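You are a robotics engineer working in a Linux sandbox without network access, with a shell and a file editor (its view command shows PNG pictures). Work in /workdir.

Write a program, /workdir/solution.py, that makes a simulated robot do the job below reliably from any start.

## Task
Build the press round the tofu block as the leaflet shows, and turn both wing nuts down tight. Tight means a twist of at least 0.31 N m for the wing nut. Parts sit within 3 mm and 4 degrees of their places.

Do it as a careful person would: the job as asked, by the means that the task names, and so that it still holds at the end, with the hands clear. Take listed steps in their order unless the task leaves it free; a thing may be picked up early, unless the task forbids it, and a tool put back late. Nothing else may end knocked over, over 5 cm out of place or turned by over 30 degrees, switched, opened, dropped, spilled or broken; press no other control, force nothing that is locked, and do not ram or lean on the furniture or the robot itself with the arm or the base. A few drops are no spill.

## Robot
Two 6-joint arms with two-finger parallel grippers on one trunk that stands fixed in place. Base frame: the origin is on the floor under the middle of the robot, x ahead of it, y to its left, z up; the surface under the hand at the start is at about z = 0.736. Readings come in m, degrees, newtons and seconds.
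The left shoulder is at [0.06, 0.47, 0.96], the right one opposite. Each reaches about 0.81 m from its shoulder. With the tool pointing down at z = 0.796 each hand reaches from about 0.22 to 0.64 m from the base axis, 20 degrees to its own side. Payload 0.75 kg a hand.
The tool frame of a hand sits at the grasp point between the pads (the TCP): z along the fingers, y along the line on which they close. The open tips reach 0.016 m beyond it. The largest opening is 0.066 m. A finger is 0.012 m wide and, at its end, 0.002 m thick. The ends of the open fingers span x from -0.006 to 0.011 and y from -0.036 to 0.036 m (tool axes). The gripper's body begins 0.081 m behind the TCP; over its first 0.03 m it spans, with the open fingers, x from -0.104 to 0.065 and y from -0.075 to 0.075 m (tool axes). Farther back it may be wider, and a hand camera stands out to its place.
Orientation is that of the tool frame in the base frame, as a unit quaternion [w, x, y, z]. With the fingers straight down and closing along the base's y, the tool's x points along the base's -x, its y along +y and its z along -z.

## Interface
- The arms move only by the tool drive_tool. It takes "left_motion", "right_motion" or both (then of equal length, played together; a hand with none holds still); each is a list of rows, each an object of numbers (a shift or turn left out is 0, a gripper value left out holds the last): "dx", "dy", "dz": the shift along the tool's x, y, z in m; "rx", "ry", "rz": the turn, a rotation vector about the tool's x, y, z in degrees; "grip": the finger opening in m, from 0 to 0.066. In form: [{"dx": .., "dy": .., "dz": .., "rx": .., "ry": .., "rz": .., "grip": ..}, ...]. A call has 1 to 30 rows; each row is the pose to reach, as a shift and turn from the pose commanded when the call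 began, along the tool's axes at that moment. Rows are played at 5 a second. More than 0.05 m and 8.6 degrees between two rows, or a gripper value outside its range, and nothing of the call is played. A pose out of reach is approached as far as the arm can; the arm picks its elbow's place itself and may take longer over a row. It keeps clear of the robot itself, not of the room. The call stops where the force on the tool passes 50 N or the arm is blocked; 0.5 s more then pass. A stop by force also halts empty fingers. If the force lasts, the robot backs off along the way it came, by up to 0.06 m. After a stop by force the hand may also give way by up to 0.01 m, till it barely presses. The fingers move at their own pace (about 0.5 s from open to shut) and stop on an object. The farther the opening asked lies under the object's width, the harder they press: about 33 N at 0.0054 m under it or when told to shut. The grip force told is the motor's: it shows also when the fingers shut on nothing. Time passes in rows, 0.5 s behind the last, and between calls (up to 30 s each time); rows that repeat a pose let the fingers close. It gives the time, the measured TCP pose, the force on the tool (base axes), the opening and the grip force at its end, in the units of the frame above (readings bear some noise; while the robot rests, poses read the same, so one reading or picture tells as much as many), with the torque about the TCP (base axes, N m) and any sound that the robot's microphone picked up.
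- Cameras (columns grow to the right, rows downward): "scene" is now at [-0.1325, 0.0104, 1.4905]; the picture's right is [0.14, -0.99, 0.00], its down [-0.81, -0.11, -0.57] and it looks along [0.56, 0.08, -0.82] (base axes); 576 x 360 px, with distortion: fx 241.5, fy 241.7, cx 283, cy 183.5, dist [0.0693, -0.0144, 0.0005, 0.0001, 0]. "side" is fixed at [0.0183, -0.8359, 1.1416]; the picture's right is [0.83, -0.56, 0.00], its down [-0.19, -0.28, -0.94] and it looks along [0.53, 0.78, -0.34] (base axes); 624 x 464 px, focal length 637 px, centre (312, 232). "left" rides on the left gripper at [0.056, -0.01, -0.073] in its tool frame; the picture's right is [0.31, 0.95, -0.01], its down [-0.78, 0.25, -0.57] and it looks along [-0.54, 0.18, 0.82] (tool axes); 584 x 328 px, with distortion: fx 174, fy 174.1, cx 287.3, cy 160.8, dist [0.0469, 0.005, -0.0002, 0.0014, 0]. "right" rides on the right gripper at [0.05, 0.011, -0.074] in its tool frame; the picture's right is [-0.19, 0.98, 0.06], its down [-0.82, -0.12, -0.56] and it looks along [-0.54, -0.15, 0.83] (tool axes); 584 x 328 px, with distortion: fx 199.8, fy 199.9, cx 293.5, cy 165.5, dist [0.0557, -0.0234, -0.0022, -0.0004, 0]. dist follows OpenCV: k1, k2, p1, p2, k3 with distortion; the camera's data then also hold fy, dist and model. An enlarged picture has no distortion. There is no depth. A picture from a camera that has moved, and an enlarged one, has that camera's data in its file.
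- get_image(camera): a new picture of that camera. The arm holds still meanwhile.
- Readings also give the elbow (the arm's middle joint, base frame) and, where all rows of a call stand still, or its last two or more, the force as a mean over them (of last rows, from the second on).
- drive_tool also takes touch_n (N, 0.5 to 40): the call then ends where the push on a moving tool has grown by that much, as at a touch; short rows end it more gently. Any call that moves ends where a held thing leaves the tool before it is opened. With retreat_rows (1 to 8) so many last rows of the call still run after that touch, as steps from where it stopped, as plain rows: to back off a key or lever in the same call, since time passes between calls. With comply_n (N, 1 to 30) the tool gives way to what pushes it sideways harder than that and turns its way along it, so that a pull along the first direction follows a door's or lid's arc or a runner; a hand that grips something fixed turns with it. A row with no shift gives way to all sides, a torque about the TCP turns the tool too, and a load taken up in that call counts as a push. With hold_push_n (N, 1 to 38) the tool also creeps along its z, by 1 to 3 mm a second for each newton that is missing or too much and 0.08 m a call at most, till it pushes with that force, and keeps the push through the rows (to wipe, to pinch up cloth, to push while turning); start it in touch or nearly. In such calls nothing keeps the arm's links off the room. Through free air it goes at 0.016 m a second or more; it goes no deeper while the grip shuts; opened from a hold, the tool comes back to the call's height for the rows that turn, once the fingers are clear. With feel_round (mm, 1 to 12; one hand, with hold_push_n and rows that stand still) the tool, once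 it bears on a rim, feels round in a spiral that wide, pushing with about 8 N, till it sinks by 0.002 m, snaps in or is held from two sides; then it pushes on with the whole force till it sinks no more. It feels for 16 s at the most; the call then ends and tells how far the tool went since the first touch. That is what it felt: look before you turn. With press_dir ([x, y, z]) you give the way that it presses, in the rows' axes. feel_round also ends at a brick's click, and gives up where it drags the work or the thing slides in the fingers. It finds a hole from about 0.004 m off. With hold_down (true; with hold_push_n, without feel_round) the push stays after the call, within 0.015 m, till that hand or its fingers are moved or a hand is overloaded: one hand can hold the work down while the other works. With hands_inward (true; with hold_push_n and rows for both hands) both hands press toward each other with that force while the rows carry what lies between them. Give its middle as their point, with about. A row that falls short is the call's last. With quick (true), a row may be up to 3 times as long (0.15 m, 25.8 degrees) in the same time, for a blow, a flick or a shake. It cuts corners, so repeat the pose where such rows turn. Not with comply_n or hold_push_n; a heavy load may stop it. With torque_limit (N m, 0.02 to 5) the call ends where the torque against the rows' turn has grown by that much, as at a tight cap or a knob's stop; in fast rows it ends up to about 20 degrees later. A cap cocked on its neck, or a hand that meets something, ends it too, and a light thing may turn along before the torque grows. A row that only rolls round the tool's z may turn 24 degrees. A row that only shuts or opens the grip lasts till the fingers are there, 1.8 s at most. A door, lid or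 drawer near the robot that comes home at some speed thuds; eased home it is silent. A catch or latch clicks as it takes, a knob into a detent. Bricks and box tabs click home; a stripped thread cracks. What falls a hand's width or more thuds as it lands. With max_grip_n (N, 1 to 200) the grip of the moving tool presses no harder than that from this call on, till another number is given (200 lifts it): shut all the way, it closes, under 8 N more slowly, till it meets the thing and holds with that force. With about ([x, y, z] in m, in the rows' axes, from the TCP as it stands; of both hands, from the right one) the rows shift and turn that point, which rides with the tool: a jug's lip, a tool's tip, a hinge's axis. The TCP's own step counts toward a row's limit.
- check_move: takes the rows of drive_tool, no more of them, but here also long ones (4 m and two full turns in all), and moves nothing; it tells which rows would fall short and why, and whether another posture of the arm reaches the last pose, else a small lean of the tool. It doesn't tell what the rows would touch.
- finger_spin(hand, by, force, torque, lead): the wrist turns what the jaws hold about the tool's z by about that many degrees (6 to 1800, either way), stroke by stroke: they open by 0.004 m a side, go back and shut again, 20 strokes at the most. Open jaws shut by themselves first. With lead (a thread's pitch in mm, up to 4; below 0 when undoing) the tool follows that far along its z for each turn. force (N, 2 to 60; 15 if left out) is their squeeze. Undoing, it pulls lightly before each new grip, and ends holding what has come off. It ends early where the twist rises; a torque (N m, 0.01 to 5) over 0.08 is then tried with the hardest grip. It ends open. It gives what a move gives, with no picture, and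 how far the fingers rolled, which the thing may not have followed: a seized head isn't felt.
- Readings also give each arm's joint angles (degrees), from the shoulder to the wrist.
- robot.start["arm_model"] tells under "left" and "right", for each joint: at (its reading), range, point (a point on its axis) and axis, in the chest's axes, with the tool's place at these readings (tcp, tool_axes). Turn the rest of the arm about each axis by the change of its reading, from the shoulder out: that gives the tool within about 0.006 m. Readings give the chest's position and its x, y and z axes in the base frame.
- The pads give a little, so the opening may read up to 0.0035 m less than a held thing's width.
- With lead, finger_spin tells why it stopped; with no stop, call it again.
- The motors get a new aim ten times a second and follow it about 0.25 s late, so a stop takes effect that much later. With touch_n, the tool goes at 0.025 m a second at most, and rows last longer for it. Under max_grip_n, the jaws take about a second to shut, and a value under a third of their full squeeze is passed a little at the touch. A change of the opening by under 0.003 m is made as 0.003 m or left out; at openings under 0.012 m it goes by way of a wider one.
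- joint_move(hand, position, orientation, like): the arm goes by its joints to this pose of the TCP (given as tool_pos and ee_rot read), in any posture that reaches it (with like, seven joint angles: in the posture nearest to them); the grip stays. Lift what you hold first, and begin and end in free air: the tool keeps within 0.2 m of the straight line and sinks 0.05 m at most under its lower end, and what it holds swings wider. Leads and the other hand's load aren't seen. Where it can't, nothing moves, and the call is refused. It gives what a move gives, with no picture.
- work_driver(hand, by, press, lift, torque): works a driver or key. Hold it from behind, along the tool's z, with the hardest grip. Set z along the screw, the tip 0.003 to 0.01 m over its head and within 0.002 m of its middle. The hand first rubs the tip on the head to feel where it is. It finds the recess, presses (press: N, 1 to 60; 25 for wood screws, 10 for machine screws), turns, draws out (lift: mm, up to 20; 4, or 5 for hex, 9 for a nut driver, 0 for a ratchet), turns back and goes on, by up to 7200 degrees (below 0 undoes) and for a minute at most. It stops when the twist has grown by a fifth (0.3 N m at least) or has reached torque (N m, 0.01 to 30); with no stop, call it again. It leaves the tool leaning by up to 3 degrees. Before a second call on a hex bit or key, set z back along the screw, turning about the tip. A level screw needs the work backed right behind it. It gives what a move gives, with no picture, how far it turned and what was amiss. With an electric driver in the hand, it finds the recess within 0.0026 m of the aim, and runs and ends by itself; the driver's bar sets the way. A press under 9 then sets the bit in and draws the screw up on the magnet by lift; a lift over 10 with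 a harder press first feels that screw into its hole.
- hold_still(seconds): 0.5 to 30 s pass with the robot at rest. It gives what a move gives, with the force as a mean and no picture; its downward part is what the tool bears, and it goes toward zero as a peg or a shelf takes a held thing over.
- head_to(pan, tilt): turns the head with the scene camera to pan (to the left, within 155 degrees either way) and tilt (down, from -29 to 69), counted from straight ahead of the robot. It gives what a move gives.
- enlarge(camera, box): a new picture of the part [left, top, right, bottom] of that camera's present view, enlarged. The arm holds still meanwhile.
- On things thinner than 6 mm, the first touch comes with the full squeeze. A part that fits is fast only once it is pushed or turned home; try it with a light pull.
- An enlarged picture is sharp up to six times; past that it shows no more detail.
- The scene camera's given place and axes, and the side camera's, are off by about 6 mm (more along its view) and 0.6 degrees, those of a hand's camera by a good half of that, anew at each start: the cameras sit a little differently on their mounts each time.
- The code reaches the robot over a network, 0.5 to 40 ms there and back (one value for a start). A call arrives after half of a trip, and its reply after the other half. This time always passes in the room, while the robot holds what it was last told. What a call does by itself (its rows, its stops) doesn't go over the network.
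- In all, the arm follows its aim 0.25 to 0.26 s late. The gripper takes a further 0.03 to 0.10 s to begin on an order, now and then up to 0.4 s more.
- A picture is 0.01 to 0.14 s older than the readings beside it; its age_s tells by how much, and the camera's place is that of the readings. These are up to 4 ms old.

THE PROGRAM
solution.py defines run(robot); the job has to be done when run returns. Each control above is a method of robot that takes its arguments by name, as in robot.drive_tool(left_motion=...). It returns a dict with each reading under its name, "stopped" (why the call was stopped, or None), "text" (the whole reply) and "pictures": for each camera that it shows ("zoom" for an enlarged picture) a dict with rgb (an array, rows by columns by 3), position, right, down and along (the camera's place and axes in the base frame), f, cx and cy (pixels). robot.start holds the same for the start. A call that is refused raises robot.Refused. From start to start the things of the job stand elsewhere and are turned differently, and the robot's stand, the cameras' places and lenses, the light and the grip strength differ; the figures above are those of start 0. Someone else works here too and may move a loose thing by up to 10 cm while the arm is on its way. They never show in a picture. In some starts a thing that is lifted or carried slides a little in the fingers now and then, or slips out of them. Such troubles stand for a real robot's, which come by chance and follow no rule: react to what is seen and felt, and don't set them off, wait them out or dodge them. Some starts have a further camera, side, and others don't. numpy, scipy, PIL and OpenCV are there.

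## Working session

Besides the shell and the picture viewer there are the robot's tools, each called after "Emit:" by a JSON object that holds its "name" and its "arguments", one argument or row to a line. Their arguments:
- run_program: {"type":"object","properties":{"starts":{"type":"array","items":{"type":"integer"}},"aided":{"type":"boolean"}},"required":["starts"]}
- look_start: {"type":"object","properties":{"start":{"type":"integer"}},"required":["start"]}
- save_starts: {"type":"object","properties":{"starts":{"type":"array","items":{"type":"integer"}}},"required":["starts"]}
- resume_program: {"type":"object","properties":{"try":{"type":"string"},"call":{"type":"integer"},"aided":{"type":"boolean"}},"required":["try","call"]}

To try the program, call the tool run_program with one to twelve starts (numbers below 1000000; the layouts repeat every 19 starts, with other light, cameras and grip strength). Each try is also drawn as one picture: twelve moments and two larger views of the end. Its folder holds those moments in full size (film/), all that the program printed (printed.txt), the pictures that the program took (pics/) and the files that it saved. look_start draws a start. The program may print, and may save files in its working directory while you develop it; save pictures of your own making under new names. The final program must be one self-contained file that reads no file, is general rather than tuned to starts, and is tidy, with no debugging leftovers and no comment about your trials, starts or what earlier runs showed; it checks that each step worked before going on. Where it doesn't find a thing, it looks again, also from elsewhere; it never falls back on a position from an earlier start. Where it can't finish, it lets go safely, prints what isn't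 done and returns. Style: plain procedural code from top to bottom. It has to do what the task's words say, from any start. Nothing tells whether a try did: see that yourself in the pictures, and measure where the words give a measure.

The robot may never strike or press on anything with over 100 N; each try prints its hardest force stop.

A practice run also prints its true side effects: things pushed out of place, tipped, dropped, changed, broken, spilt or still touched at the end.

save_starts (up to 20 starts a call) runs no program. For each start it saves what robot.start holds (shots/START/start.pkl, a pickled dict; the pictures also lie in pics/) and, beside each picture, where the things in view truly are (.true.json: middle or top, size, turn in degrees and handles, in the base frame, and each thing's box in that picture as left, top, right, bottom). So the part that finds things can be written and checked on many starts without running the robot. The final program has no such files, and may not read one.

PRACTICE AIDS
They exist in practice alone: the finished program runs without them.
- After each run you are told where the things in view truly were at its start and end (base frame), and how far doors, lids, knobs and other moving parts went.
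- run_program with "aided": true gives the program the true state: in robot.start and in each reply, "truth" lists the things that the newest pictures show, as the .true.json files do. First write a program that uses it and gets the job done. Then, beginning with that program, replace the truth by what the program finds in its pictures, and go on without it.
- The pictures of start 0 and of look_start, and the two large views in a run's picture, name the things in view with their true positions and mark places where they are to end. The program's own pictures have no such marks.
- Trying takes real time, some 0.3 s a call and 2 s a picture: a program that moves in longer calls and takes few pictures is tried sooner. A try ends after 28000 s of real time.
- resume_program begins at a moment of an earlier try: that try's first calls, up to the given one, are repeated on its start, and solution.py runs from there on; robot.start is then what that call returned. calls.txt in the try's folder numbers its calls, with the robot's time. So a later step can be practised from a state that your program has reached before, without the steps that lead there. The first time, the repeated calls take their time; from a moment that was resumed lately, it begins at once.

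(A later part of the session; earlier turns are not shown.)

```bash
cd /workdir && cat src/j_base.py src/k_build.py src/l_run.py; cat /tmp/s.py; cat devlog.py build.py o.sh
```

```text
# ---------------------------------------------------------------- bringing the base within reach

def rod_grip(cell, arm, poses):
    """The best grip low on the nearer rod for taking the base through these poses, and its cost."""
    base = cell["base"]
    end = np.sign(base["pose"][:3, 0] @ Y * arm["shoulder"][1])
    grips = pinch_poses(np.r_[end * ROD_X, 0, 45] * cell["size"],
                        *combinations(range(0, 360, 10), (25, 35, 45, 52), [0], (0, 180))) @ shift(Z * 8 * MM)
    costs = sum(hand_costs(arm, pose @ grips, 0.036, obstacles(cell, base) + [dict(base, pose=pose)], 0.012)
                for pose in poses)
    return grips[costs.argmin()], costs.min()


def base_track(cell, goal):
    return np.array([between(cell["base"]["pose"], goal, share) for share in np.linspace(0, 1, 9)])


def best_stand(cell):
    """Where both arms reach over the base best, with the fewest parts in the way there."""
    base, options = cell["base"], []
    yaw = np.sign(yaw_of(base["pose"])) * 90 * DEG
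    for y in np.arange(-0.07, 0.011, 0.005):
        track = base_track(cell, level_pose(cell["front"] + (0.126, y, 0), yaw))
        blockers = [part for part in cell["parts"][1:] if gaps(base["shape"], track[1:], [part]).min() < 8 * MM]
        options.append((len(blockers) + 30 * abs(y + 0.035), track, blockers))
    return min(options, key=lambda option: option[0])[1:]


def pull_base(cell):
    base = cell["base"]
    track, blockers = best_stand(cell)
    for part in blockers:
        group = with_dish(cell, part)
        motions = free_motions(cell, group, [dict(base, pose=pose) for pose in track])
        plan = staging_plan(cell, group, motions, 0)
        print('ASIDE', part['kind'], plan['cost'])
        if not np.isfinite(plan["cost"]):
            raise Failed(f"the {part['kind']} is in the base's way")
        stage(cell, plan)
    grips = []
    for arm in cell["arms"]:
        grip, cost = rod_grip(cell, arm, track[::2])
        if not np.isfinite(cost):
            raise Failed("the rods can't be reached")
        grips.append(grip)
        arm["grip"] = 0.036
        travel(cell, arm, joints_for(arm, shift(Z * HOVER) @ base["pose"] @ grip))
        if not look(cell, arm, base, [3 * MM, 3 * MM, 0, 0, 0, 2 * DEG]):
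            raise Failed("the base is not where it was")
        move_straight(cell, arm, base["pose"] @ grip, 8 * MM)
        set_grip(cell, arm, 0, 15)
    follow(cell, [(arm, joints_for(arm, track[1:] @ grip)) for arm, grip in zip(cell["arms"], grips)], 6 * MM, False)
    for arm, grip in zip(cell["arms"], grips):
        print(difference(hand_pose(arm), track[-1] @ grip) / U6)
    base["pose"] = shift(np.mean([difference(track[-1] @ grip, hand_pose(arm))[:3] * [1, 1, 0]
                                  for arm, grip in zip(cell["arms"], grips)], 0)) @ track[-1]
    for arm in cell["arms"]:
        set_grip(cell, arm, 0.036)
        move_straight(cell, arm, shift(Z * HOVER) @ hand_pose(arm), 8 * MM)
    if not look(cell, cell["arms"][1], base, [6 * MM, 6 * MM, 0, 0, 0, 3 * DEG]):
        raise Failed("the base did not follow")


# ---------------------------------------------------------------- building the press

# In the leaflet's order: a part's places on the base (x, y, z in mm, and its turn), how far above them it starts to
# engage, and the boards that it has to line up with.
STEPS = {"tofu": ([(0, 0, BED, 0)], 0, ()),
         "narrow side": ([(0, y, DECK, 0) for y in (-SIDE_Y, SIDE_Y)], 0, ()),
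         "wide end": ([(x, 0, DECK, 90) for x in (-END_X, END_X)], 20, ("narrow side",)),
         "wide side": ([(0, y, DECK + 20, 0) for y in (-SIDE_Y, SIDE_Y)], 20, ("wide end",)),
         "narrow end": ([(x, 0, DECK + 40, 90) for x in (-END_X, END_X)], 20, ("wide side",)),
         "plate": ([(0, 0, BED + TOFU, 0)], 18, ("wide side", "narrow end")),
         "bar": ([(0, 0, BED + TOFU + PLATE, 0)], 40, ()),
         "collar": ([(x, 0, BED + TOFU + PLATE + BAR, 0) for x in (-ROD_X, ROD_X)], 22, ()),
         "nut": ([(x, 0, BED + TOFU + PLATE + BAR + COLLAR, 0) for x in (-ROD_X, ROD_X)], 12, ())}
TOLERANCES = {"tofu": 1.8 * MM, "narrow side": 1.3 * MM, "wide end": 2 * MM}


def free_places(cell, kind):
    return [place for place in STEPS[kind][0] if all(part["place"] != place for part in cell["built"])]


def place_pose(cell, place):
    return cell["base"]["pose"] @ level_pose(np.array(place[:3]) * cell["size"], place[3] * DEG)


def seat_pose(cell, kind, place):
    """Where a part is lowered. This follows the boards that are there; the first boards land clear of the bed."""
    seat = shift(outward(cell, place) * 2 * MM * (kind == "narrow side")) @ place_pose(cell, place)
    posts = carry_points(cell["base"]["pose"], np.array(box_corners((-END_X, -SIDE_Y, 0), (END_X, SIDE_Y, 0))[::2])
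                         * cell["size"]) * [1, 1, 0] + Z * seat[2, 3]
    rates, moves = [], []
    for board in (part for part in cell["built"] if part["kind"] in STEPS[kind][2]):
        own = place_pose(cell, board["place"])
        motion = twist(offset_from(board["pose"], own), own[:3, 3])
        for post in posts:
            on_board, on_seat = (abs(carry_points(inverse(pose), post)[1]) < 5 * MM for pose in (own, seat))
            if on_board and (on_seat or kind == "plate"):
                rates.append(np.c_[X, Y, np.cross(Z, post - seat[:3, 3])][:2])
                moves.append((carry_points(motion, post) - post)[:2])
    if rates:
        x, y, yaw = np.linalg.lstsq(np.concatenate(rates), np.concatenate(moves))[0]
        seat = twist(np.r_[x, y, 0, 0, 0, yaw], seat[:3, 3]) @ seat
    return seat


def aims_for(cell, kind):
    """The ways in which a part may be put into a free place, each with a cost."""
    turns = [turn(Z * yaw * DEG) for yaw in range(0, 360, {"collar": 90, "nut": 30}.get(kind, 180))]
    return [dict(place=place, turn=yaw, pose=place_pose(cell, place) @ yaw, hover=approach(cell, kind, place)[0, 2], cost=0)
            for place in free_places(cell, kind) for yaw in turns]


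def outward(cell, place):
    return cell["base"]["pose"][:3, :3] @ unit(np.r_[place[:2], 0])


def approach(cell, kind, place):
    """The shifts from a seat at which a part stops on its way in. The lowest boards come down wide of the tofu."""
    entry = STEPS[kind][1]
    stops = [(52, 9), (entry + 10, 4)] if place[2] == DECK else [(entry + 18, 0), (entry + 9, 0)]
    return np.array(stops + [(entry + 3, 0)]) @ [Z, outward(cell, place)] * cell["size"]


def lower_into(cell, arm, pose, height):
    """Lowers the load to that height over the pose. Where it catches, it is rubbed round, lifted and tried again."""
    goal, ends = pose @ inverse(arm["hold"]), load_ends(arm)
    aim = goal
    for offset in np.r_[np.zeros((3, 3)), ring_ways(6)[[0, 3, 1, 4, 2, 5]] * 1.3 * MM, [0 * Z]]:
        caught = sink(cell, arm, aim, ends, height + 0.5 * MM)
        if caught < height + 2.5 * MM:
            return True
        steer(cell, arm, goal, ends, 0, 1.5 * MM)
        print('      rub', difference(goal, hand_pose(arm)) / U6)
        if height_over(arm, goal, ends) > caught - 1.5 * MM:
            aim = shift(offset) @ goal
            line_up(cell, arm, shift(Z * (caught + 2.5 * MM)) @ aim, ends, 0.8 * MM, False)
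    return False


def best_aim(cell, arm, width):
    part = arm["held"]
    aims = aims_for(cell, part["kind"])
    costs = place_costs(cell, arm, part, aims, dict(settled=inverse(arm["hold"])[None], width=width))[:, 0]
    if not np.isfinite(costs.min()):
        raise Failed(f"the {part['kind']} sits badly in the fingers")
    if part["kind"] == "nut":
        costs += [0.5 * joints_for(arm, aim["pose"] @ inverse(arm["hold"]))[5] for aim in aims]
    print('   aim', aims[costs.argmin()]['place'], costs.min())
    return aims[costs.argmin()]


def bring_over(cell, arm, aim, stops):
    """Takes the load to one stop over its seat after the other, by sight."""
    for stop in stops:
        check_load(cell, arm)
        seat = seat_pose(cell, arm["held"]["kind"], aim["place"]) @ aim["turn"]
        line_up(cell, arm, shift(stop) @ seat @ inverse(arm["hold"]), load_ends(arm),
                0.7 * MM + 0.15 * length(stop - stops[-1]))
    return seat


def settle(cell, arm, place):
    """Slides the load, which rests on its seat, exactly into its place and lets go. Checks that it sits there."""
    part = arm["held"]
    kind = part["kind"]
    if kind in TOLERANCES:
        look_at_load(cell, arm)
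        goal = turned_like(place_pose(cell, place), part["pose"]) @ inverse(arm["hold"])
        if abs(level_misses(arm, goal, load_ends(arm))).max() > 3.5 * MM:
            step_to(cell, arm, goal, load_ends(arm), False)
        centre(cell, arm, goal, load_ends(arm), 0.45 * TOLERANCES[kind], 1)
    let_go(cell, arm, 0.055)
    if not look(cell, arm, part, np.r_[[1.5 * MM] * 3, 2 * DEG, DEG, DEG], part["pose"][:3, :3]):
        raise Failed(f"the {kind} is not in its place")
    seat = place_pose(cell, place)
    offset = offset_from(part["pose"], seat)
    print('   PLACED', kind, offset / U6)
    if carry_points(part["pose"], part_ends(part))[:, 2].max() > seat[2, 3] + 3 * MM or length(offset[:3]) > 0.015:
        raise Failed(f"the {kind} does not sit down in its place")
    part.update(place=place, pose=twist(offset * [1, 1, 0, 0, 0, 1], seat[:3, 3]) @ seat)


def seat_part(cell, arm, aim, seat):
    """Lowers the load into the seat, draws it to the true place once it has engaged, and sets it down there."""
    if STEPS[arm["held"]["kind"]][2]:
        if not lower_into(cell, arm, seat, 5.5 * MM):
            return False
        seat = place_pose(cell, aim["place"]) @ aim["turn"]
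        centre(cell, arm, seat @ inverse(arm["hold"]), load_ends(arm), 1.2 * MM, 0.5)
    if not lower_into(cell, arm, seat, 0):
        return False
    settle(cell, arm, aim["place"])
    return True


def roll(cell, arm, angle):
    """Turns the hand about its own axis. Gives the twist that it meets at the end."""
    play(cell, [(arm, arm["command"] + np.outer([angle, angle], np.eye(6)[5]))])
    return -arm["twist"]


def nut_on_rod(cell, arm, place):
    """The pose of the nut in the fingers if it sits on the rod of that place, and its height over the place."""
    pose, seat = hand_pose(arm) @ arm["hold"], place_pose(cell, place)[:3, 3]
    return level_pose(np.r_[seat[:2], pose[2, 3]], yaw_of(pose)), pose[2, 3] - seat[2]


def start_nut(cell, arm, aim):
    """Sets the nut on its rod and turns it nearly once round. Tells whether the thread drew it down."""
    nut, place, middle = arm["held"], aim["place"], [arm["hold"][:3, 3]]
    sweep = HIGHEST[5] - arm["command"][5]
    for number in range(4):
        pose, height = nut_on_rod(cell, arm, place)
        goal = shift(-Z * height) @ pose @ inverse(arm["hold"])
        height = sink(cell, arm, goal, middle, 3 * MM)
        if number < 3:
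            steer(cell, arm, goal, middle, 0, 1.2 * MM * (number == 0))
            print('   start', height / MM, roll(cell, arm, sweep / 3))
    if height > (ROD_TOP - place[2]) * cell["size"] - 3 * MM:
        step_to(cell, arm, shift(Z * 0.02) @ goal, middle)
        roll(cell, arm, -sweep)
        return False
    nut.update(place=place, arm=arm)
    screw(cell, nut, 0.2, 1 * MM)
    return True


def screw(cell, nut, wanted, lowest_height):
    """Turns the nut in the fingers stroke by stroke, till it meets the wanted twist or is down at that height."""
    arm, met, turned = nut["arm"], 0, 0
    while met < wanted and nut_on_rod(cell, arm, nut["place"])[1] > lowest_height:
        if turned > 3600 * DEG:
            raise Failed("a nut does not run down")
        if arm["command"][5] > HIGHEST[5] - 3 * DEG:
            regrip_nut(cell, nut)
        step = min(HIGHEST[5] - arm["command"][5], 8 * DEG if met < 0.16 else 2 * DEG)
        met = roll(cell, arm, step)
        turned += step
        print('      screw %.0f J6 %.1f lag %.2f twist %.3f h %.2f' % (turned / DEG, arm['joints'][5] / DEG, (arm['command'] - arm['joints'])[5] / DEG, met, nut_on_rod(cell, arm, nut["place"])[1] / MM), ((hand_pose(arm) @ arm['hold'] - place_pose(cell, nut['place']))[:2, 3] / MM), arm['opening'] / MM)
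    pose = nut_on_rod(cell, arm, nut["place"])[0]
    roll(cell, arm, arm["joints"][5] - arm["command"][5])
    let_go(cell, arm)
    nut["pose"] = pose
    return turned


def regrip_nut(cell, nut):
    arm = nut["arm"]
    nut["pose"] = nut_on_rod(cell, arm, nut["place"])[0] @ turn(Z * np.pi)
    goal = nut["pose"] @ inverse(arm["hold"])
    set_grip(cell, arm, OPEN)
    roll(cell, arm, -np.pi)
    line_up(cell, arm, goal, load_ends(arm), 0.8 * MM, False)
    set_grip(cell, arm, 0)
    if abs(arm["opening"] - WING_SPAN * cell["size"]) > 5 * MM:
        raise Failed("the fingers missed the nut's wings")
    arm["hold"] = inverse(hand_pose(arm)) @ nut["pose"]


def tighten(cell, nut, wanted):
    arm, grips = nut["arm"], grips_on(nut)
    grips = subset(grips, grips["placing"])
    grips["cost"] = grips["cost"] + joints_for(arm, nut["pose"] @ grips["pose"])[:, 5]
    grips = pick_options(cell, arm, nut, grips)
    if not len(grips["cost"]):
        raise Failed("a nut is out of reach")
    take_hold(cell, arm, nut, subset(grips, 0), 200)
    return screw(cell, nut, wanted, -0.02)


def put_in(cell, arm, grip):
    part = arm["held"]
    aim = best_aim(cell, arm, grip["width"])
    stops = approach(cell, part["kind"], aim["place"])
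    travel(cell, arm, joints_for(arm, shift(stops[0]) @ aim["pose"] @ inverse(arm["hold"])))
    for _ in range(2):
        seat = bring_over(cell, arm, aim, stops[1:])
        if start_nut(cell, arm, aim) if part["kind"] == "nut" else seat_part(cell, arm, aim, seat):
            cell["built"].append(part)
            return
    raise Failed(f"the {part['kind']} does not go into its place")


def astray(cell, part):
    """How far the farther end of a built part is from its place."""
    seat, ends = turned_like(place_pose(cell, part["place"]), part["pose"]), part_ends(part)
    return np.linalg.norm(carry_points(part["pose"], ends) - carry_points(seat, ends), axis=1).max()


def best_grip(cell, part, which):
    """The best plan for taking the part where it is by a grip with that property."""
    grips, plans = grips_on(part), []
    for arm in cell["arms"]:
        options = pick_options(cell, arm, part, subset(grips, grips[which]))
        plans += [dict(cost=cost, arm=arm, grip=subset(options, 0)) for cost in options["cost"][:1]]
    return cheapest(plans)


def straighten(cell):
    """Measures the press, and sets right the lowest parts for as long as nothing holds them in their places."""
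    for lap in range(4):
        inspect(cell)
        print('  INSPECT', *['%s %.2f %s' % (p['kind'][::7], p['match'], (offset_from(p['pose'], place_pose(cell, p['place'])) / U6)[[0, 1, 5]]) for p in cell['built']])
        movable = cell["built"][:3] if len(cell["built"]) < 5 else cell["built"][:1] * (len(cell["built"]) == 5)
        strays = [part for part in movable if astray(cell, part) > TOLERANCES[part["kind"]] * (1 + 0.2 * lap)]
        plan = best_grip(cell, strays[0], "placing") if strays else dict(cost=np.inf)
        if not np.isfinite(plan["cost"]):
            return
        print('ADJUST', strays[0]['kind'], '%.1f' % plan['cost'], plan['arm']['side'], gd(plan['grip']))
        take_hold(cell, plan["arm"], strays[0], plan["grip"], grip_force(strays[0]))
        settle(cell, plan["arm"], strays[0]["place"])


def clear_press(cell):
    """Takes off whatever lies on the press without being in a place."""
    for part in loose_parts(cell):
        if centre_of(part)[2] > TABLE + DECK * MM and gaps(part["shape"], [part["pose"]], press_parts(cell))[0] < 3 * MM:
            plan = best_grip(cell, part, "balanced")
            if not np.isfinite(plan["cost"]):
                raise Failed(f"the {part['kind']} can't be taken off the press")
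            print('CLEAR', part['kind'], '%.1f' % plan['cost'], plan['arm']['side'], gd(plan['grip']))
            pick_up(cell, plan["arm"], part, plan["grip"])
            put_away(cell, plan["arm"])


def build_in(cell, kind):
    clear_press(cell)
    straighten(cell)
    for _ in range(4):
        aims = aims_for(cell, kind)
        plan = cheapest(plan_transfer(cell, part, aims) for part in parts_of(cell, kind) if not among(part, cell["built"]))
        if not np.isfinite(plan["cost"]):
            raise Failed(f"no hand can take the {kind} where it is")
        print('PLAN', plan['part']['kind'], '%.1f' % plan['cost'], plan['arm']['side'], gd(plan['grip']), (plan['slide'], difference(plan['part']['pose'], plan['spot']) / U6) if 'spot' in plan else '')
        if "spot" in plan:
            stage(cell, plan)
        else:
            pick_up(cell, plan["arm"], plan["part"], plan["grip"])
            put_in(cell, plan["arm"], plan["grip"])
            return
    raise Failed(f"the {kind} could not be brought within reach")


# ---------------------------------------------------------------- the whole job

def free_hand(cell, arm):
    """Stands the load somewhere safe if there still is one, and opens the fingers."""
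    part = arm["held"]
    if part and not among(part, cell["built"]) and part["kind"] != "dish":
        set_grip(cell, arm, 0, grip_force(part))
        try:
            if arm["opening"] < 5 * MM:
                raise Failed("it has left the fingers")
            move_straight(cell, arm, shift(Z * 0.02) @ hand_pose(arm), 5 * MM)
            look_at_load(cell, arm, 3)
            put_away(cell, arm)
        except Failed as trouble:
            print(f"The {part['kind']} could not be put away: {trouble}.")
            cell["parts"], arm["held"] = [other for other in cell["parts"] if other is not part], None
    if arm["held"] or arm["grip"] == 0:
        let_go(cell, arm)


def recover(cell):
    for arm in cell["arms"]:
        free_hand(cell, arm)
    review(cell)


def attempt(cell, step, *arguments):
    """Does a step; where that fails, it frees the hands, looks at everything anew and tries again."""
    for number in range(5):
        try:
            if number:
                recover(cell)
            return step(cell, *arguments)
        except Failed as trouble:
            print(f"Trouble: {trouble}.")
    raise Failed("a step failed five times")


T0=time.time()
def work(cell):
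    if 'STATE' not in globals(): attempt(cell,pull_base); park(cell); save(cell)
    for kind in STEPS:
        while free_places(cell,kind):
            attempt(cell,build_in,kind); park(cell); save(cell)
            if time.time()-T0>2400: raise Failed("dev time")
    nuts=parts_of(cell,'nut'); nuts=[p for p in cell['built'] if p['kind']=='nut']
    for w in (0.3,0.55,0.55):
        for nut in nuts: print('TIGHTEN',w); print('TURNED',attempt(cell,tighten,nut,w)/DEG); park(cell); save(cell)
def run(robot):
    import traceback
    t0=time.time(); cell=None
    try: cell=begin(robot); work(cell)
    except Exception as e: print(traceback.format_exc()); say('EXC',repr(e)[:200])
    say('built',cell and len(cell['built']),'real %.0f'%(time.time()-t0),'troubles',open('out.txt').read().count('Trouble'))
import pickle, time
np.set_printoptions(suppress=True, linewidth=200, precision=1)
U6=np.r_[[MM]*3,[DEG]*3]
class Log:
    def __init__(s, robot):
        s.robot=robot; s.start=robot.start; s.Refused=robot.Refused; s.n=globals().get('CALL',0); s.last=None
        s.f=open('log.pkl','wb'); s.rec('start',{},robot.start)
    def rec(s,name,kw,r):
        r=dict(r); r['n']=s.n; r['pictures']={k:{a:b for a,b in v.items() if a!='rgb'} for k,v in r.get('pictures',{}).items()}
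        pickle.dump((name,kw,r),s.f); s.f.flush()
    def __getattr__(s,name):
        if name.startswith('__'): raise AttributeError(name)
        def f(**kw):
            s.n+=1
            r=getattr(s.robot,name)(**kw); s.rec(name,kw,r)
            if 'time' in r: s.last=r
            if r.get('stopped'): print('  [%d] STOP'%s.n,name,r['stopped'])
            snd=[k+': '+str(v) for k,v in r.items() if 'sound' in k.lower() or 'heard' in k.lower() or 'out of reach' in k]
            if snd: print('  [%d]'%s.n,snd)
            return r
        return f
import zlib, base64, builtins
_OUT=open('out.txt','w')
def print(*a): builtins.print(*a,file=_OUT,flush=True)
def say(*a): print(*a); builtins.print(*a)
_fit_hand=fit_hand; ROB=[None]; _make_view=make_view
def make_view(picture,grey,pose):
    v=_make_view(picture,grey,pose); v['grey']=grey; return v
def _overlay(view,bodies,others):
    im=cv2.resize(view['rgb'],None,fx=2,fy=2,interpolation=cv2.INTER_CUBIC)
    s=visible_samples(view,list(bodies),list(others)+view.get('hiding',[]),5)
    for p,c in zip(s['pixel'],s['crease']):
        q=((p+0.5)*2-0.5).round().astype(int)
        im[max(q[1],0):q[1]+2,max(q[0],0):q[0]+2]=(0,255,255) if c else (255,0,255)
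    return im
def fit_hand(arm,own,other,bodies,freedoms,others=()):
    P=true_pose(arm,own[0]['joints']); r=_fit_hand(arm,own,other,bodies,freedoms,others)
    if freedoms:
        n=ROB[0].n; t=freedoms[-1]['members'][0]
        for i,v in enumerate(own+other): cv2.imwrite('look%03d_%d.jpg'%(n,i),_overlay(v,bodies,others)[...,::-1])
        print('  [%d] look'%n,t['kind'],'m %.2f/%d'%(t['match'],t['seen']),'views',*['%.2f'%v['match'] for v in own+other],'hand',(difference(P,r[0])/U6).round(1),'moved',(freedoms[-1]['basis']@freedoms[-1]['amount']/U6).round(1))
    return r
def truth(cell):
    if 'truth' not in cell['robot'].start: return
    T=cell['robot'].get_image(camera='scene')['truth']; b=[t for t in T if t['name']=='press base']
    if b: print('   TRUE base',b[0]['centre'],b[0]['yaw'],*['|'+''.join(w[0] for w in t['name'].split()[:2])+' %d %d %d'%tuple(((np.array(t['centre'])-b[0]['centre'])/MM).round()) for t in T if t is not b[0] and length((np.array(t['centre'])-b[0]['centre'])[:2])<.125])
def save(cell):
    truth(cell)
    c={k:v for k,v in cell.items() if k not in('robot','shapes')}; sh=[p.pop('shape') for p in cell['parts']]
    c['sizes']=[s['size'] for s in sh]
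    open('cell%03d.pkl'%cell['robot'].n,'wb').write(pickle.dumps(c)); print('  checkpoint',cell['robot'].n)
    for p,s in zip(cell['parts'],sh): p['shape']=s
def reshape(cell):
    cell['shapes']=part_shapes(cell['size'])
    for p,s in zip(cell['parts'],cell['sizes']): p['shape']=finished(dish_shape(),s) if p['kind']=='dish' else cell['shapes'][p['kind']]
def begin(robot):
    robot=ROB[0]=Log(robot)
    if 'STATE' in globals():
        cell,pics=pickle.loads(zlib.decompress(base64.b64decode(STATE))); cell['robot']=robot; reshape(cell)
        robot.start=dict(robot.start,pictures={k:dict(v,rgb=np.zeros(v['rgb'],np.uint8)) for k,v in pics.items()})
        return cell
    cell=survey(robot); save(cell); return cell
def gd(g):
    P=g['pose']; z=P[:3,2]; return 'at %s tilt %.0f lean %.0f w%.0f o%.0f'%((carry_points(P,[.0027,0,.016])/MM).round(),np.arctan2(z[0],-z[2])/DEG,np.arcsin(z[1])/DEG,g['width']/MM,g['opening']/MM)
# build.py [script.py|-] [run_dir call]  -> dev solution.py
import sys,glob,pickle,zlib,base64,json
from dev import loadpic
s=''.join(open(f).read() for f in sorted(glob.glob('/workdir/src/*.py')))+open('/workdir/devlog.py').read()
if len(sys.argv)>2:
    run=sys.argv[2]; cell=pickle.load(open('%s/cell%03d.pkl'%(run,int(sys.argv[3])),'rb')); st=run.split('start')[1].split('_')[0].strip('/')
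    first=sorted(glob.glob(f'/workdir/runs/*_start{st}/pics/000_left.png'))[0]
    pics={c:loadpic(first.replace('left',c)) for c in('left','right','scene')}
    for p in pics.values(): p['rgb']=p['rgb'].shape
    s+='CALL=%d\n'%int(sys.argv[3])
    s+='STATE=%r\n'%base64.b64encode(zlib.compress(pickle.dumps((cell,pics))))
if sys.argv[1]!='-': s+=open(sys.argv[1]).read()
open('/workdir/solution.py','w').write(s); compile(s,'s','exec')
# o.sh run_start [from-pattern-call] : condensed out.txt
sed -e 's/views [0-9. ]*hand \[[^]]*\]//' -e 's/  */ /g' -e 's/\[ /[/g' -e 's/\. / /g' -e 's/np.True_/slide/;s/np.False_/carry/;s/array//' runs/$1/out.txt | cut -c1-${W:-170}
```

```bash
cd /workdir && ./o.sh 023_start3 | grep -v "centre\|sink\|grip " | sed -n 1,400p | grep -n "" | awk -F: '$1>28' | head -90
```

```text
29: [125] look tofu m 0.96/173 moved [-0.2 0.2 0.4 0.1 -0.7 0.1]
30: PLACED tofu [0.2 -0.2 0.1 0.2 -0.7 -0.2]
31: TRUE base [0.355, -0.032, 0.818] -89.0 |tb 0 0 -23
32: checkpoint 128
33: INSPECT t 0.96 [0.1 -0.3 -0.2]
34:PLAN narrow side 0.8 left at [82 -0 13.] tilt 0 lean 12 w12 o20 
35: [132] look narrow side m 0.98/263 moved [-0.2 0 0 0 0 -0 ]
36: pick miss [0.9 -0.1 0.9 0 -0.8 -0.1] opening 10.9 of 11.566904792540194
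37: [145] look narrow side m 0.97/239 moved [0.1 0.3 0.4 0.1 -0.1 0.1]
38: aim (0, -35, 22, 0) 0.012005295155764999
39: [148] look narrow side m 0.99/241 moved [-0.1 -0.2 0 -0.1 -0.3 0 ]
40: [151] look narrow side m 0.96/212 moved [-0.1 -0.1 0 0 -0.4 0.1]
41: [159] look narrow side m 0.92/144 moved [-0.1 0.2 0.1 -0.3 0.2 0.1]
42: opened 17.7
43: [171] look narrow side m 0.95/167 moved [0.5 -2.3 -0.7 0 -1.1 -0 ]
44: PLACED narrow side [0.3 -2.8 -0.2 -0.2 -0.1 0.2]
45: TRUE base [0.355, -0.032, 0.818] -89.0 |tb 0 0 -23 |ns 36 -2 -38
46: checkpoint 173
47: INSPECT t 0.95 [0.1 -0.3 -0.2] ns 0.87 [0.2 -2.9 0.3]
48:ADJUST narrow side 0.8 right at [-82 0 13.] tilt 0 lean 12 w12 o20
49: [177] look narrow side m 0.91/147 moved [-0 0.1 0 0 0 -0.1]
50: pick miss [0.1 1.1 0.9 0.5 -0.2 -0.1] opening 10.9 of 11.566904792540194
51: [191] look narrow side m 0.83/126 moved [-0.4 -0.3 0.7 -0.4 -0.2 -0.6]
52: [191] look narrow side m 0.81/124 moved [-0.6 -0.3 1.1 -0.8 -0.4 -0.9]
53: opened 22.9
54: [198] look narrow side m 0.93/125 moved [-0.1 -0.1 -0.7 -0.6 -0.3 0.2]
55: PLACED narrow side [-0.3 -0.5 0 -0.2 -0.5 0.3]
56: INSPECT t 0.95 [0.1 -0.3 -0.3] ns 0.93 [-0.4 -0.4 0.4]
57:PLAN narrow side 1.9 left at [82 -0 14.] tilt -0 lean -12 w12 o20 
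58: [203] look narrow side m 0.98/259 moved [0 0.2 0 0 0 -0.1]
59: pick miss [-0.2 0.8 0.6 -0.2 -0.3 0.1] opening 10.9 of 11.566904792540194
60: [214] look narrow side m 0.98/230 moved [0 0.4 -0.3 0.1 0.3 -0.3]
61: aim (0, 35, 22, 0) 1.4308981790400708
62: [218] look narrow side m 0.92/225 moved [-0.2 -0.1 0.3 -0 -0.5 -0.1]
63: [221] look narrow side m 0.97/220 moved [0.2 -0 -0.1 0.1 0.4 0 ]
64: [227] look narrow side m 0.96/224 moved [-0.2 -0 0.1 -0.1 -0.3 0 ]
65: opened 19.8
66: [239] look narrow side m 0.97/232 moved [-0.1 -0.2 -0.8 0.4 -0.6 -0.1]
67: PLACED narrow side [0.4 0.2 -0.1 -0.2 -0.6 -0.2]
68: TRUE base [0.355, -0.032, 0.818] -89.0 |tb 1 -2 -23 |ns -36 0 -38 |ns 35 1 -38
69: checkpoint 241
70: INSPECT t 0.94 [0.7 -2.5 -0.1] ns 0.97 [-0.3 -0.4 0.4] ns 1.00 [0.5 0.1 -0.1]
71:ADJUST tofu 0.4 right at [0 0 19.] tilt 0 lean 0 w51 o66
72: [245] look tofu m 0.96/128 moved [0.2 0.1 0 0 0 0.1]
73: pick miss [-0.1 -0.4 0.2 0 0.3 -0 ] opening 45.0 of 51.408465744623086
74: [258] look tofu m 0.94/119 moved [-0.9 0.4 0.1 -0 0.2 0.4]
75: opened 53.900000000000006
76: [264] look tofu m 0.94/125 moved [0.1 0.1 -0 -0.6 0.1 -0.3]
77: PLACED tofu [0.1 0.5 -0.4 0.1 0.1 -0.1]
78: INSPECT t 0.94 [-0.1 0.3 -0.2] ns 0.79 [0.5 -0.5 0.2] ns 1.00 [0.1 0.1 -0.1]
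79:PLAN wide end 1.1 right at [-48 0 27.] tilt 0 lean 0 w12 o38 
80: [269] look wide end m 0.98/111 moved [0.1 0.2 0 0 0 0 ]
81: pick miss [-1 -0.4 1 -0 0.2 -0 ] opening 11.5 of 12.33803177870954
82: [279] look wide end m 0.61/84 moved [-1 0.7 -2.7 -0.4 1.7 0 ]
83: [279] look wide end m 0.79/94 moved [1 0.4 -6.9 -0.4 8.2 -0.1]
84: aim (-67, 0, 22, 90) 0.0
85: [283] look wide end m 0.85/149 moved [-0.3 0.2 -1.1 -0.1 3.8 0.3]
86: [283] look wide end m 0.85/149 moved [-0.3 0.3 -1.2 -0.1 4 0.4]
87: [286] look wide end m 0.92/150 moved [2.4 -0.1 -3.2 0.1 3.9 -0.1]
88:Trouble: the wide end has slid in the fingers.
89: [290] look wide end m 0.94/152 moved [0.4 -0.1 -1.6 -0.2 1.1 -0 ]
90: opened 37.199999999999996
91: review
92: INSPECT t 0.95 [-0.1 0.3 -0.2] ns 0.80 [0.4 -0.5 0.2] ns 1.00 [0.1 0 -0.1]
93:PLAN wide end 1.1 right at [-48 0 27.] tilt 0 lean 0 w12 o38 
94: [305] look wide end m 0.94/170 moved [0.1 0 0 0 0 0 ]
95: pick miss [-0 0.6 0 0.8 -0.3 -0.2] opening 11.2 of 12.33803177870954
96: [313] look wide end m 0.97/156 moved [-1.5 -0.4 1.9 -0.8 -0.8 0.1]
97: aim (-67, 0, 22, 90) 0.0
98: [316] look wide end m 0.92/163 moved [-0.2 0.1 0.1 -0.2 0.5 -0 ]
99: [319] look wide end m 0.93/161 moved [-0.1 0.1 0.2 -0.1 -0.2 0 ]
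100: rub [-2.2 -2.6 7.3 -0.6 -0.1 -0 ]
101: [345] look wide end m 0.95/129 moved [-0.4 -0.1 0.3 -0.9 1.3 -0.1]
102: opened 37.199999999999996
103: [354] look wide end m 0.95/147 moved [0.6 -0.4 -1.2 -0.1 -0.2 0.2]
104: PLACED wide end [0.1 -0.6 2.5 -0.9 0.6 0.2]
105: TRUE base [0.355, -0.032, 0.818] -89.0 |tb 0 1 -23 |ns -44 -1 -42 |ns 37 1 -38 |we 3 -69 -26
106: checkpoint 356
107: DOUBT narrow side 0.567545287081445 171
108: INSPECT t 0.94 [0 0.3 -0.1] ns 0.75 [1 -0.3 0 ] ns 0.57 [-2.4 -0.4 -0.7] wd 0.95 [2.1 -0.6 0.4]
109:ADJUST narrow side 1.0 left at [82 -0 14.] tilt -0 lean -24 w12 o20
110: [361] look narrow side m 0.54/205 moved [-2.5 0.1 0 0 0 1.7]
111: [361] look narrow side m 0.54/205 moved [-2.5 0.1 0 0 0 1.7]
112:Trouble: the narrow side is not where it was.
113: review
114: DOUBT narrow side 0.7483011266116304 92
115: DOUBT narrow side 0.5538396810971452 171
116: INSPECT t 0.94 [0 0.3 -0.2] ns 0.75 [1 -0.3 0 ] ns 0.55 [-2.6 -0.4 -0.7] wd 0.95 [2.2 -0.6 0.4]
117:ADJUST narrow side 1.0 left at [82 -0 14.] tilt -0 lean -24 w12 o20
118: [370] look narrow side m 0.50/208 moved [-2.3 0.1 0 0 0 1.7]
```

```bash
cd /workdir && ls runs | tail -12; ls runs/023_start3 | grep -v "look\|cell" ; cat m.py
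```

```text
020_start6
021_start0
021_start2
021_start3
021_start6
022_start2
023_start1
023_start2
023_start3
023_start4
023_start5
023_start6
calls.txt
film
film.png
log.pkl
out.txt
pics
printed.txt
solution.py
# m.py run cols scale names...
import sys,glob,cv2,numpy as np
run=glob.glob('/workdir/runs/%03d_*'%int(sys.argv[1]) if sys.argv[1].isdigit() else '/workdir/runs/'+sys.argv[1])[0]; cols=int(sys.argv[2]); W=int(sys.argv[3])
fs=[f for n in sys.argv[4:] for f in sorted(glob.glob(run+'/'+n))]; ims=[cv2.imread(f) for f in fs]
ims=[cv2.resize(i,(W,W*i.shape[0]//i.shape[1]),interpolation=cv2.INTER_AREA if i.shape[1]>W else cv2.INTER_CUBIC) for i in ims]; h=max(i.shape[0] for i in ims)
M=np.zeros((h*((len(ims)+cols-1)//cols),W*cols,3),np.uint8)
for k,i in enumerate(ims):
    cv2.putText(i,fs[k].split('/')[-1][:-4],(3,12),0,.4,(0,255,255)); M[(k//cols)*h:(k//cols)*h+i.shape[0],(k%cols)*W:(k%cols+1)*W]=i
cv2.imwrite('/tmp/m.png',M)
```

```bash
cd /workdir && ./o.sh 023_start3 | awk '/\[319\] look/,/\[354\] look/' | head -50; python m.py 023_start3 2 560 'look319_0*' 'look319_1*' 'look345_0*' 'look345_1*' 'look354_0*' 'look354_1*'
```

```text
 [319] look wide end m 0.93/161 moved [-0.1 0.1 0.2 -0.1 -0.2 0 ]
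 centre [-1.3 -1.5 -1 0.2 0 0 ] 2.0
 centre [-0.9 0.3 -1.4 0.5 -0.4 -0.1] 1.0
 centre [-0.9 0.3 -1.4 0.5 -0.4 -0.1] 1.0
 centre [-0.9 0.3 -1.4 0.5 -0.4 -0.1] 1.0
 centre [-0.2 -0.9 -2 0.3 -0.6 0 ] 0.7
 centre [-0.2 -0.9 -2.1 0.3 -0.6 0 ] 0.7
 centre [-1.1 -0.2 -1.8 0.4 -0.4 -0 ] 0.8
 centre [-1.1 -0.2 -1.8 0.4 -0.4 -0 ] 0.8
 sink 18.5 [1.3 0.3 21.4 0.6 -1.1 0 ]
 sink 16.0 [-0.5 -0.7 17.9 0.2 -0.5 -0.1]
 sink 13.5 [-0.3 -0.2 14.3 0.2 -0.5 -0 ]
 sink 11.0 [1.1 0.8 13.3 0.5 -0.8 -0.1]
 sink 8.5 [1.2 0.9 13 0.6 -0.8 -0.1]
 rub [-2.2 -2.6 7.3 -0.6 -0.1 -0 ]
 sink 4.8 [0.4 0.5 5.8 0.3 -0.8 0 ]
 centre [0.6 0.1 5.8 0.3 -0.8 -0.5] 1.6
 centre [0.1 0.5 5.8 0.4 -0.6 -0.4] 1.5
 centre [0.1 0.5 5.8 0.4 -0.6 -0.4] 1.5
 centre [0.1 0.5 5.8 0.4 -0.6 -0.4] 1.5
 centre [-1.1 -1 5.7 -0.1 -0.2 -0.3] 1.4
 centre [-0.8 -0.1 5.7 0.2 -0.4 -0.1] 0.6
 sink 2.9 [-0.7 -0.3 4.4 0.1 -0.4 -0.1]
 sink 0.4 [-0.7 -0.2 2.8 0.1 -0.4 -0.1]
 sink -2.1 [-0.4 0 2.6 0.1 -0.4 -0.1]
 [345] look wide end m 0.95/129 moved [-0.4 -0.1 0.3 -0.9 1.3 -0.1]
 centre [-0.5 0 2.9 -0.8 0.9 -0.2] 1.2
 centre [1.7 1.3 3.1 -0.5 0.2 -0 ] 1.9
 centre [1.7 1.3 3.1 -0.5 0.2 -0 ] 1.9
 centre [1.4 1.2 3.1 -0.6 0.3 0.3] 1.4
 centre [-0.5 0 3.3 -1 0.8 -0.1] 1.2
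 centre [-0 0.4 2.9 -0.8 0.8 0 ] 0.6
 opened 37.199999999999996
 [354] look wide end m 0.95/147 moved [0.6 -0.4 -1.2 -0.1 -0.2 0.2]
```

View /tmp/m.png

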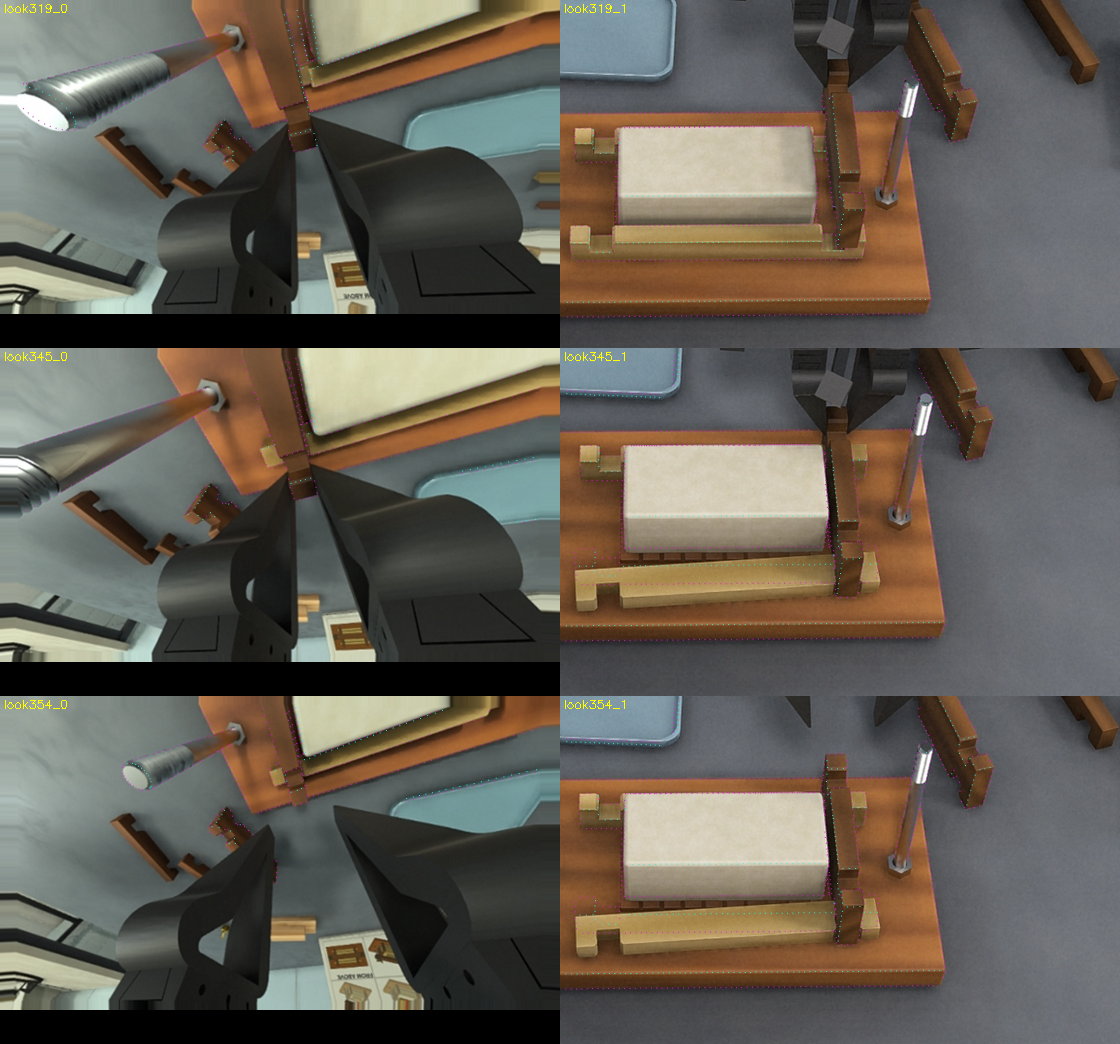

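```bash
cd /workdir && W=130 ./o.sh 023_start4 | awk '/PLAN plate/,0' | grep -v "centre\|sink\|grip \|screw\|INSPECT\|checkpoint\|opened\|pick miss" | head -90
```

```text
PLAN plate 12.5 right at [0 0 26.] tilt 34 lean -29 w25 o41 (carry, ([-148.9, -9.5, 0 , 0 , 0 , 15 ]))
 [585] look plate m 0.98/225 moved [-0.2 0.1 0 0 0 -0.1]
 [593] look plate m 0.46/236 moved [0.6 -0.2 -0.9 10.7 -4.5 1 ]
 [593] look plate m 0.96/206 moved [0.8 3.4 -2.8 -1.2 -13.6 -12.5]
 review
PLAN plate 0.0 right at [0 0 18.] tilt 0 lean 0 w25 o51 
 [608] look plate m 0.99/273 moved [-0.3 0.2 0 0 0 0.1]
 [617] look plate m 0.93/257 moved [-1 -0.1 -0.1 -0.2 0.2 0 ]
 aim (0, 0, 66, 0) 0.0
 [620] look plate m 0.89/260 moved [-0.1 -0.1 -0 0.1 -0.1 -0 ]
 [624] look plate m 0.85/260 moved [0 -0 0.1 -0 -0 0 ]
 [624] look plate m 0.85/260 moved [0 -0 0.1 -0 -0 0.1]
 [639] look plate m 0.97/206 moved [-0 0.2 -0.1 0.2 -1 -0.3]
 PLACED plate [-0.6 -2.2 -0.3 -0.3 -0.3 -0.2]
 TRUE base [0.354, -0.028, 0.813] -89.0 |tb -2 -1 -24 |ns -36 -2 -39 |ns 38 0 -39 |we 0 70 -29 |we 1 -71 -29 |ws -37 -1 -7 |ws 38 
PLAN bar 4.8 left at [0 0 13.] tilt -34 lean -15 w30 o56 (slide, ([-105.3, -19 , 0 , 0 , 0 , 0 ]))
 [645] look bar m 0.99/229 moved [0 0 0 0 0 0.]
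 review bar 0.99 [-1.8 -0.3 0.6]
PLAN bar 0.0 left at [0 0 5.] tilt -12 lean 0 w30 o56 
 [659] look bar m 0.99/258 moved [-0 0.1 0 0 0 -0 ]
 [667] look bar m 0.97/269 moved [-1 0 0.1 0.1 0.2 -0.2]
 aim (0, 0, 100, 0) 0.003614379443370296
 [670] look bar m 0.99/262 moved [-0.1 0.3 0.2 -0.3 -0.2 -0 ]
 [673] look bar m 0.97/271 moved [-0.1 -0.2 0.2 -0.1 -0.2 -0 ]
 [701] look bar m 0.97/278 moved [0.5 0.5 1.2 -1 -0.4 0.2]
 PLACED bar [0.2 0.8 0.1 -0.2 -0.1 0.5]
 TRUE base [0.354, -0.028, 0.813] -89.0 |tb -2 -1 -24 |ns -36 -2 -39 |ns 38 0 -39 |we 0 70 -29 |we 1 -71 -29 |ws -36 -1 -8 |ws 38 
PLAN collar 0.0 left at [0 0 4.] tilt -0 lean 0 w22 o48 
 [709] look collar m 0.97/168 moved [-0.2 0.2 0 0 0 0.4]
 [720] look collar m 0.97/144 moved [-0.4 0 0.4 1 -2.7 0 ]
 aim (103, 0, 118, 0) 0.0
 [724] look collar m 0.95/137 moved [-0.1 0.1 -0.2 -0.4 -0 -0 ]
 [730] look collar m 0.97/137 moved [0 0 -0 -0.8 -0.2 0 ]
 [746] look collar m 0.81/160 moved [0.5 -0.9 3 -0.1 -1.8 0.3]
 [746] look collar m 0.81/162 moved [0.5 -0.9 3.1 -0.1 -2.8 4.6]
 PLACED collar [0.2 -0.7 0.2 0.9 -1.1 0.1]
 TRUE base [0.354, -0.028, 0.813] -89.0 |tb -2 0 -24 |ns -36 -1 -39 |ns 38 1 -39 |we -1 70 -29 |we 1 -71 -29 |ws -37 -1 -8 |ws 38 
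PLAN collar 0.5 left at [0 0 6.] tilt -30 lean -16 w22 o48 
 [753] look collar m 0.92/190 moved [0 -0.2 0 0 0 -0.1]
 [762] look collar m 0.96/179 moved [0.6 -0.7 0 0.4 0.2 0 ]
 aim (-103, 0, 118, 0) 0.03457937818682374
 [767] look collar m 0.93/167 moved [-0 0 -2.1 1.8 0.7 0.1]
 [773] look collar m 0.94/170 moved [-0.1 0 0 0.2 -0 0 ]
 rub [-0.3 0 13.5 0.4 0.2 0.6]
 [793] look collar m 0.89/133 moved [-0.2 -0.2 0.8 0.1 1.1 0.1]
 PLACED collar [-0.1 1.3 0.6 0.5 0.8 0.4]
 TRUE base [0.354, -0.028, 0.813] -89.0 |tb -2 0 -24 |ns -36 -1 -39 |ns 38 1 -39 |we -1 70 -29 |we 2 -71 -29 |ws -37 -1 -8 |ws 38 
PLAN nut 0.0 right at [-0 -3 9.] tilt 0 lean 0 w44 o66 
 [801] look nut m 0.93/205 moved [-0 -0.1 0 0 0 0.4]
 [811] look nut m 0.93/191 moved [0.3 -0 -0 -1.7 0.3 0.4]
 aim (-103, 0, 128, 0) -1.1537691657314246
 [816] look nut m 0.93/233 moved [-0.2 -0.1 -0.2 0.1 -0.9 -0.3]
 [820] look nut m 0.93/227 moved [0.2 -0.1 -2.3 -0.6 0.5 0.1]
 start 8.286526381748537 0.16115974599982325
 start 7.738323614329912 0.1150326483759232
 start 7.071452647096299 0.10862445460350399
 TRUE base [0.354, -0.022, 0.813] -92.0 |tb -2 0 -24 |ns -36 0 -39 |ns 38 -1 -39 |we 3 70 -29 |we -2 -71 -29 |ws -36 0 -8 |ws 38 -
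PLAN nut 4.7 right at [0 2 8.] tilt -0 lean -24 w44 o66 (carry, ([-382.4, 462.1, 0 , 0 , 0 , 15 ]))
 [1328] look nut m 0.93/228 moved [-0.2 0.2 0 0 0 -0.1]
 [1337] look nut m 0.87/280 moved [-0.9 -0.5 0.8 3.5 -2.3 0.8]
 [1337] look nut m 0.88/289 moved [-0.9 -0.6 0.8 3.7 -2.2 1.3]
Trouble: the nut sits badly in the fingers.
 [1342] look nut m 0.84/282 moved [-0.7 -0.5 0.6 -0.1 0 0 ]
 [1342] look nut m 0.84/282 moved [-0.7 -0.6 0.6 -0.1 0.1 0.2]
 review nut 0.96 [3.1 1.7 0.1]
PLAN nut 4.5 right at [0 0 6.] tilt 32 lean -11 w17 o43 (carry, ([-378.1, 473.3, 0 , 0 , 0 , 0 ]))
 [1357] look nut m 0.88/231 moved [-0 0.1 0 0 0 -1 ]
 [1370] look nut m 0.82/230 moved [-0.6 0.2 0.2 -0.3 -1 0 ]
 [1370] look nut m 0.82/231 moved [-0.7 0.1 0.2 -0.3 -1.2 0 ]
 [1378] STOP drive_tool stopped in row 6 (right hand): the arm was blocked; the commanded pose is now the measured one
Trouble: stopped in row 6 (right hand): the arm was blocked; the commanded pose is now the measured one.
 review
 DOUBT collar 0.054973141461156096 46
PLAN nut 0.0 left at [0 3 9.] tilt 0 lean 0 w44 o66 
 [1390] look nut m 0.95/209 moved [-0.3 -0.1 0 0 0 -0.1]
 [1400] look nut m 0.94/217 moved [-1.4 -0.8 2.3 -1.4 -2 -1 ]
 aim (103, 0, 128, 0) -1.231274882491951
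 [1404] look nut m 0.86/177 moved [0.1 -0.3 -1.8 0.5 0.7 -0.2]
 [1404] look nut m 0.85/176 moved [0.1 -0.1 -2.2 0.6 2.5 0.7]
 [1408] look nut m 0.83/177 moved [-0 0.2 -0.4 0.2 0.1 0.1]
 [1408] look nut m 0.84/176 moved [0.1 0.3 -0.6 0.3 1.5 0.9]
 start 10.313731734560182 0.08636127365808192
 start 7.712685201306746 0.09140480995623687
 start 5.143770219528387 0.13271163818398402
 TRUE base [0.358, -0.027, 0.813] -93.0 |tb -2 -2 -24 |ns -37 0 -39 |ns 37 -3 -39 |we 3 69 -29 |we -3 -72 -29 |ws -37 0 -8 |ws 37 
TIGHTEN 0.3
 [1508] look nut m 0.49/217 moved [0.3 0.3 0 0 0 -0.3]
 [1508] look nut m 0.61/207 moved [6.4 -1.8 0 0 0 -0.9]
Trouble: the nut is not where it was.
 review
```

```bash
cd /workdir && for r in runs/02[0-3]_* runs/018*; do echo -n "$(basename $r): "; awk '/^PLAN/{k=$2" "$3} /rub/{n++} /PLACED/{ if ($2=="wide"||$2=="plate"||$2=="bar"||$2=="collar"||$3=="end") printf "%s%s:%d ", substr($2,1,1), substr($3,1,1), n; n=0}' $r/out.txt; echo; done
```

```text
020_start0: 
020_start2: 
020_start3: 
020_start6: 
021_start0: we:3 
021_start2: 
021_start3: 
021_start6: we:6 we:7 we:2 
022_start2: 
023_start1: we:1 we:0 ws:1 ws:0 ne:0 ne:1 p[:0 
023_start2: we:1 we:0 ws:0 ws:0 ne:1 ne:0 p[:0 b[:7 c[:0 c[:0 
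023_start3: we:1 
023_start4: we:1 we:1 ws:0 ws:0 ne:0 ne:8 p[:0 b[:0 c[:0 c[:1 
023_start5: we:1 we:0 ws:0 ws:1 ne:2 ne:0 
023_start6: we:0 we:0 ws:0 
018_start0: we:0 we:0 ws:0 ws:0 ne:0 ne:0 p[:0 b[:0 c[:0 c[:0 
```

```bash
cd /workdir && grep -n "TRUE" runs/023_start4/out.txt | tail -5 | sed 's/.*|pp/pp/' | cut -c1-200; W=130 ./o.sh 023_start4 | awk '/\[730\] look/,/\[746\] look/' | head -20; grep INSPECT runs/023_start4/out.txt | tail -5 | sed 's/.* p / p /;s/  */ /g'; python m.py 023_start4 3 420 'look730_*' 'look746_*' 'look1508_*'
```

```text
pp -1 -3 15 |cb 0 0 42
pp -1 -2 15 |cb 0 0 42 |pc -2 108 57
pp -1 -3 15 |cb 0 0 42 |pc 2 -108 57 |pc -2 107 57
pp 0 -2 15 |cb 1 -1 45 |pc -3 -109 53 |pc 4 108 66 |wn -4 -109 69
pp -1 -4 15 |cb -1 0 45 |pc -5 -109 53 |pc -12 31 61 |wn -5 -109 69 |wn 5 108 78
 [730] look collar m 0.97/137 moved [0 0 -0 -0.8 -0.2 0 ]
 centre [0.6 -0.5 1.2 -0 -0.1 -0.1] 0.8
 centre [0 -0.4 0.8 0.1 0.1 -0 ] 0.4
 sink 24.6 [0.6 -0.8 25.5 0 0.1 -0 ]
 sink 22.1 [0.1 -0.3 22.4 0.4 0.4 -0 ]
 sink 19.6 [0.3 -0.6 19.5 0.5 0.4 -0 ]
 sink 17.0 [-0.1 0 16.6 0.9 0.7 -0 ]
 sink 14.1 [-0.2 -0.2 11.2 0.3 0.3 -0 ]
 sink 8.7 [-0.7 0.4 7 0.4 0.3 -0 ]
 sink 4.5 [0.1 -0.7 3.9 0.3 0.2 -0 ]
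 sink 1.4 [0.1 -0.5 1.8 0.5 0.4 0 ]
 sink -1.1 [-0.6 0.1 -2.8 1 0.8 -0 ]
 opened 46.6
 [746] look collar m 0.81/160 moved [0.5 -0.9 3 -0.1 -1.8 0.3]
 p 0.99 [-1.2 -2.4 0.2] b 0.98 [0.2 0.5 0.5] c 0.91 [ 0.2 -0.8 0.1]
 p 1.00 [-1.5 -2.4 0.2] b 0.98 [0.3 0.5 0.5] c 0.91 [ 0.1 -0.8 0. ] c 0.95 [0.1 0.7 0.4]
 p 0.97 [-1.1 -1.5 0.7] b 0.91 [ 2.7 0.6 -2.5] c 0.96 [6.7 0.7 0.3] c 0.79 [-2.3 0.4 0.7] n 0.97 [ -4.4 1.2 -18.7]
 p 0.98 [-0.7 -1.5 0.7] b 0.95 [ 2.7 0.4 -2.5] c 0.97 [6.8 0.6 0.2] c 0.98 [-2.4 0.4 0.7] n 0.97 [ -4.5 1.2 -18.4]
 p 0.98 [-0.4 -3.2 0.9] b 0.93 [ 1.2 0.5 -3. ] c 0.05 [ 6.2 -0. 0.4] c 0.93 [-3. 0.2 0.8] n 0.97 [ -4.4 1.1 -18.2]
```

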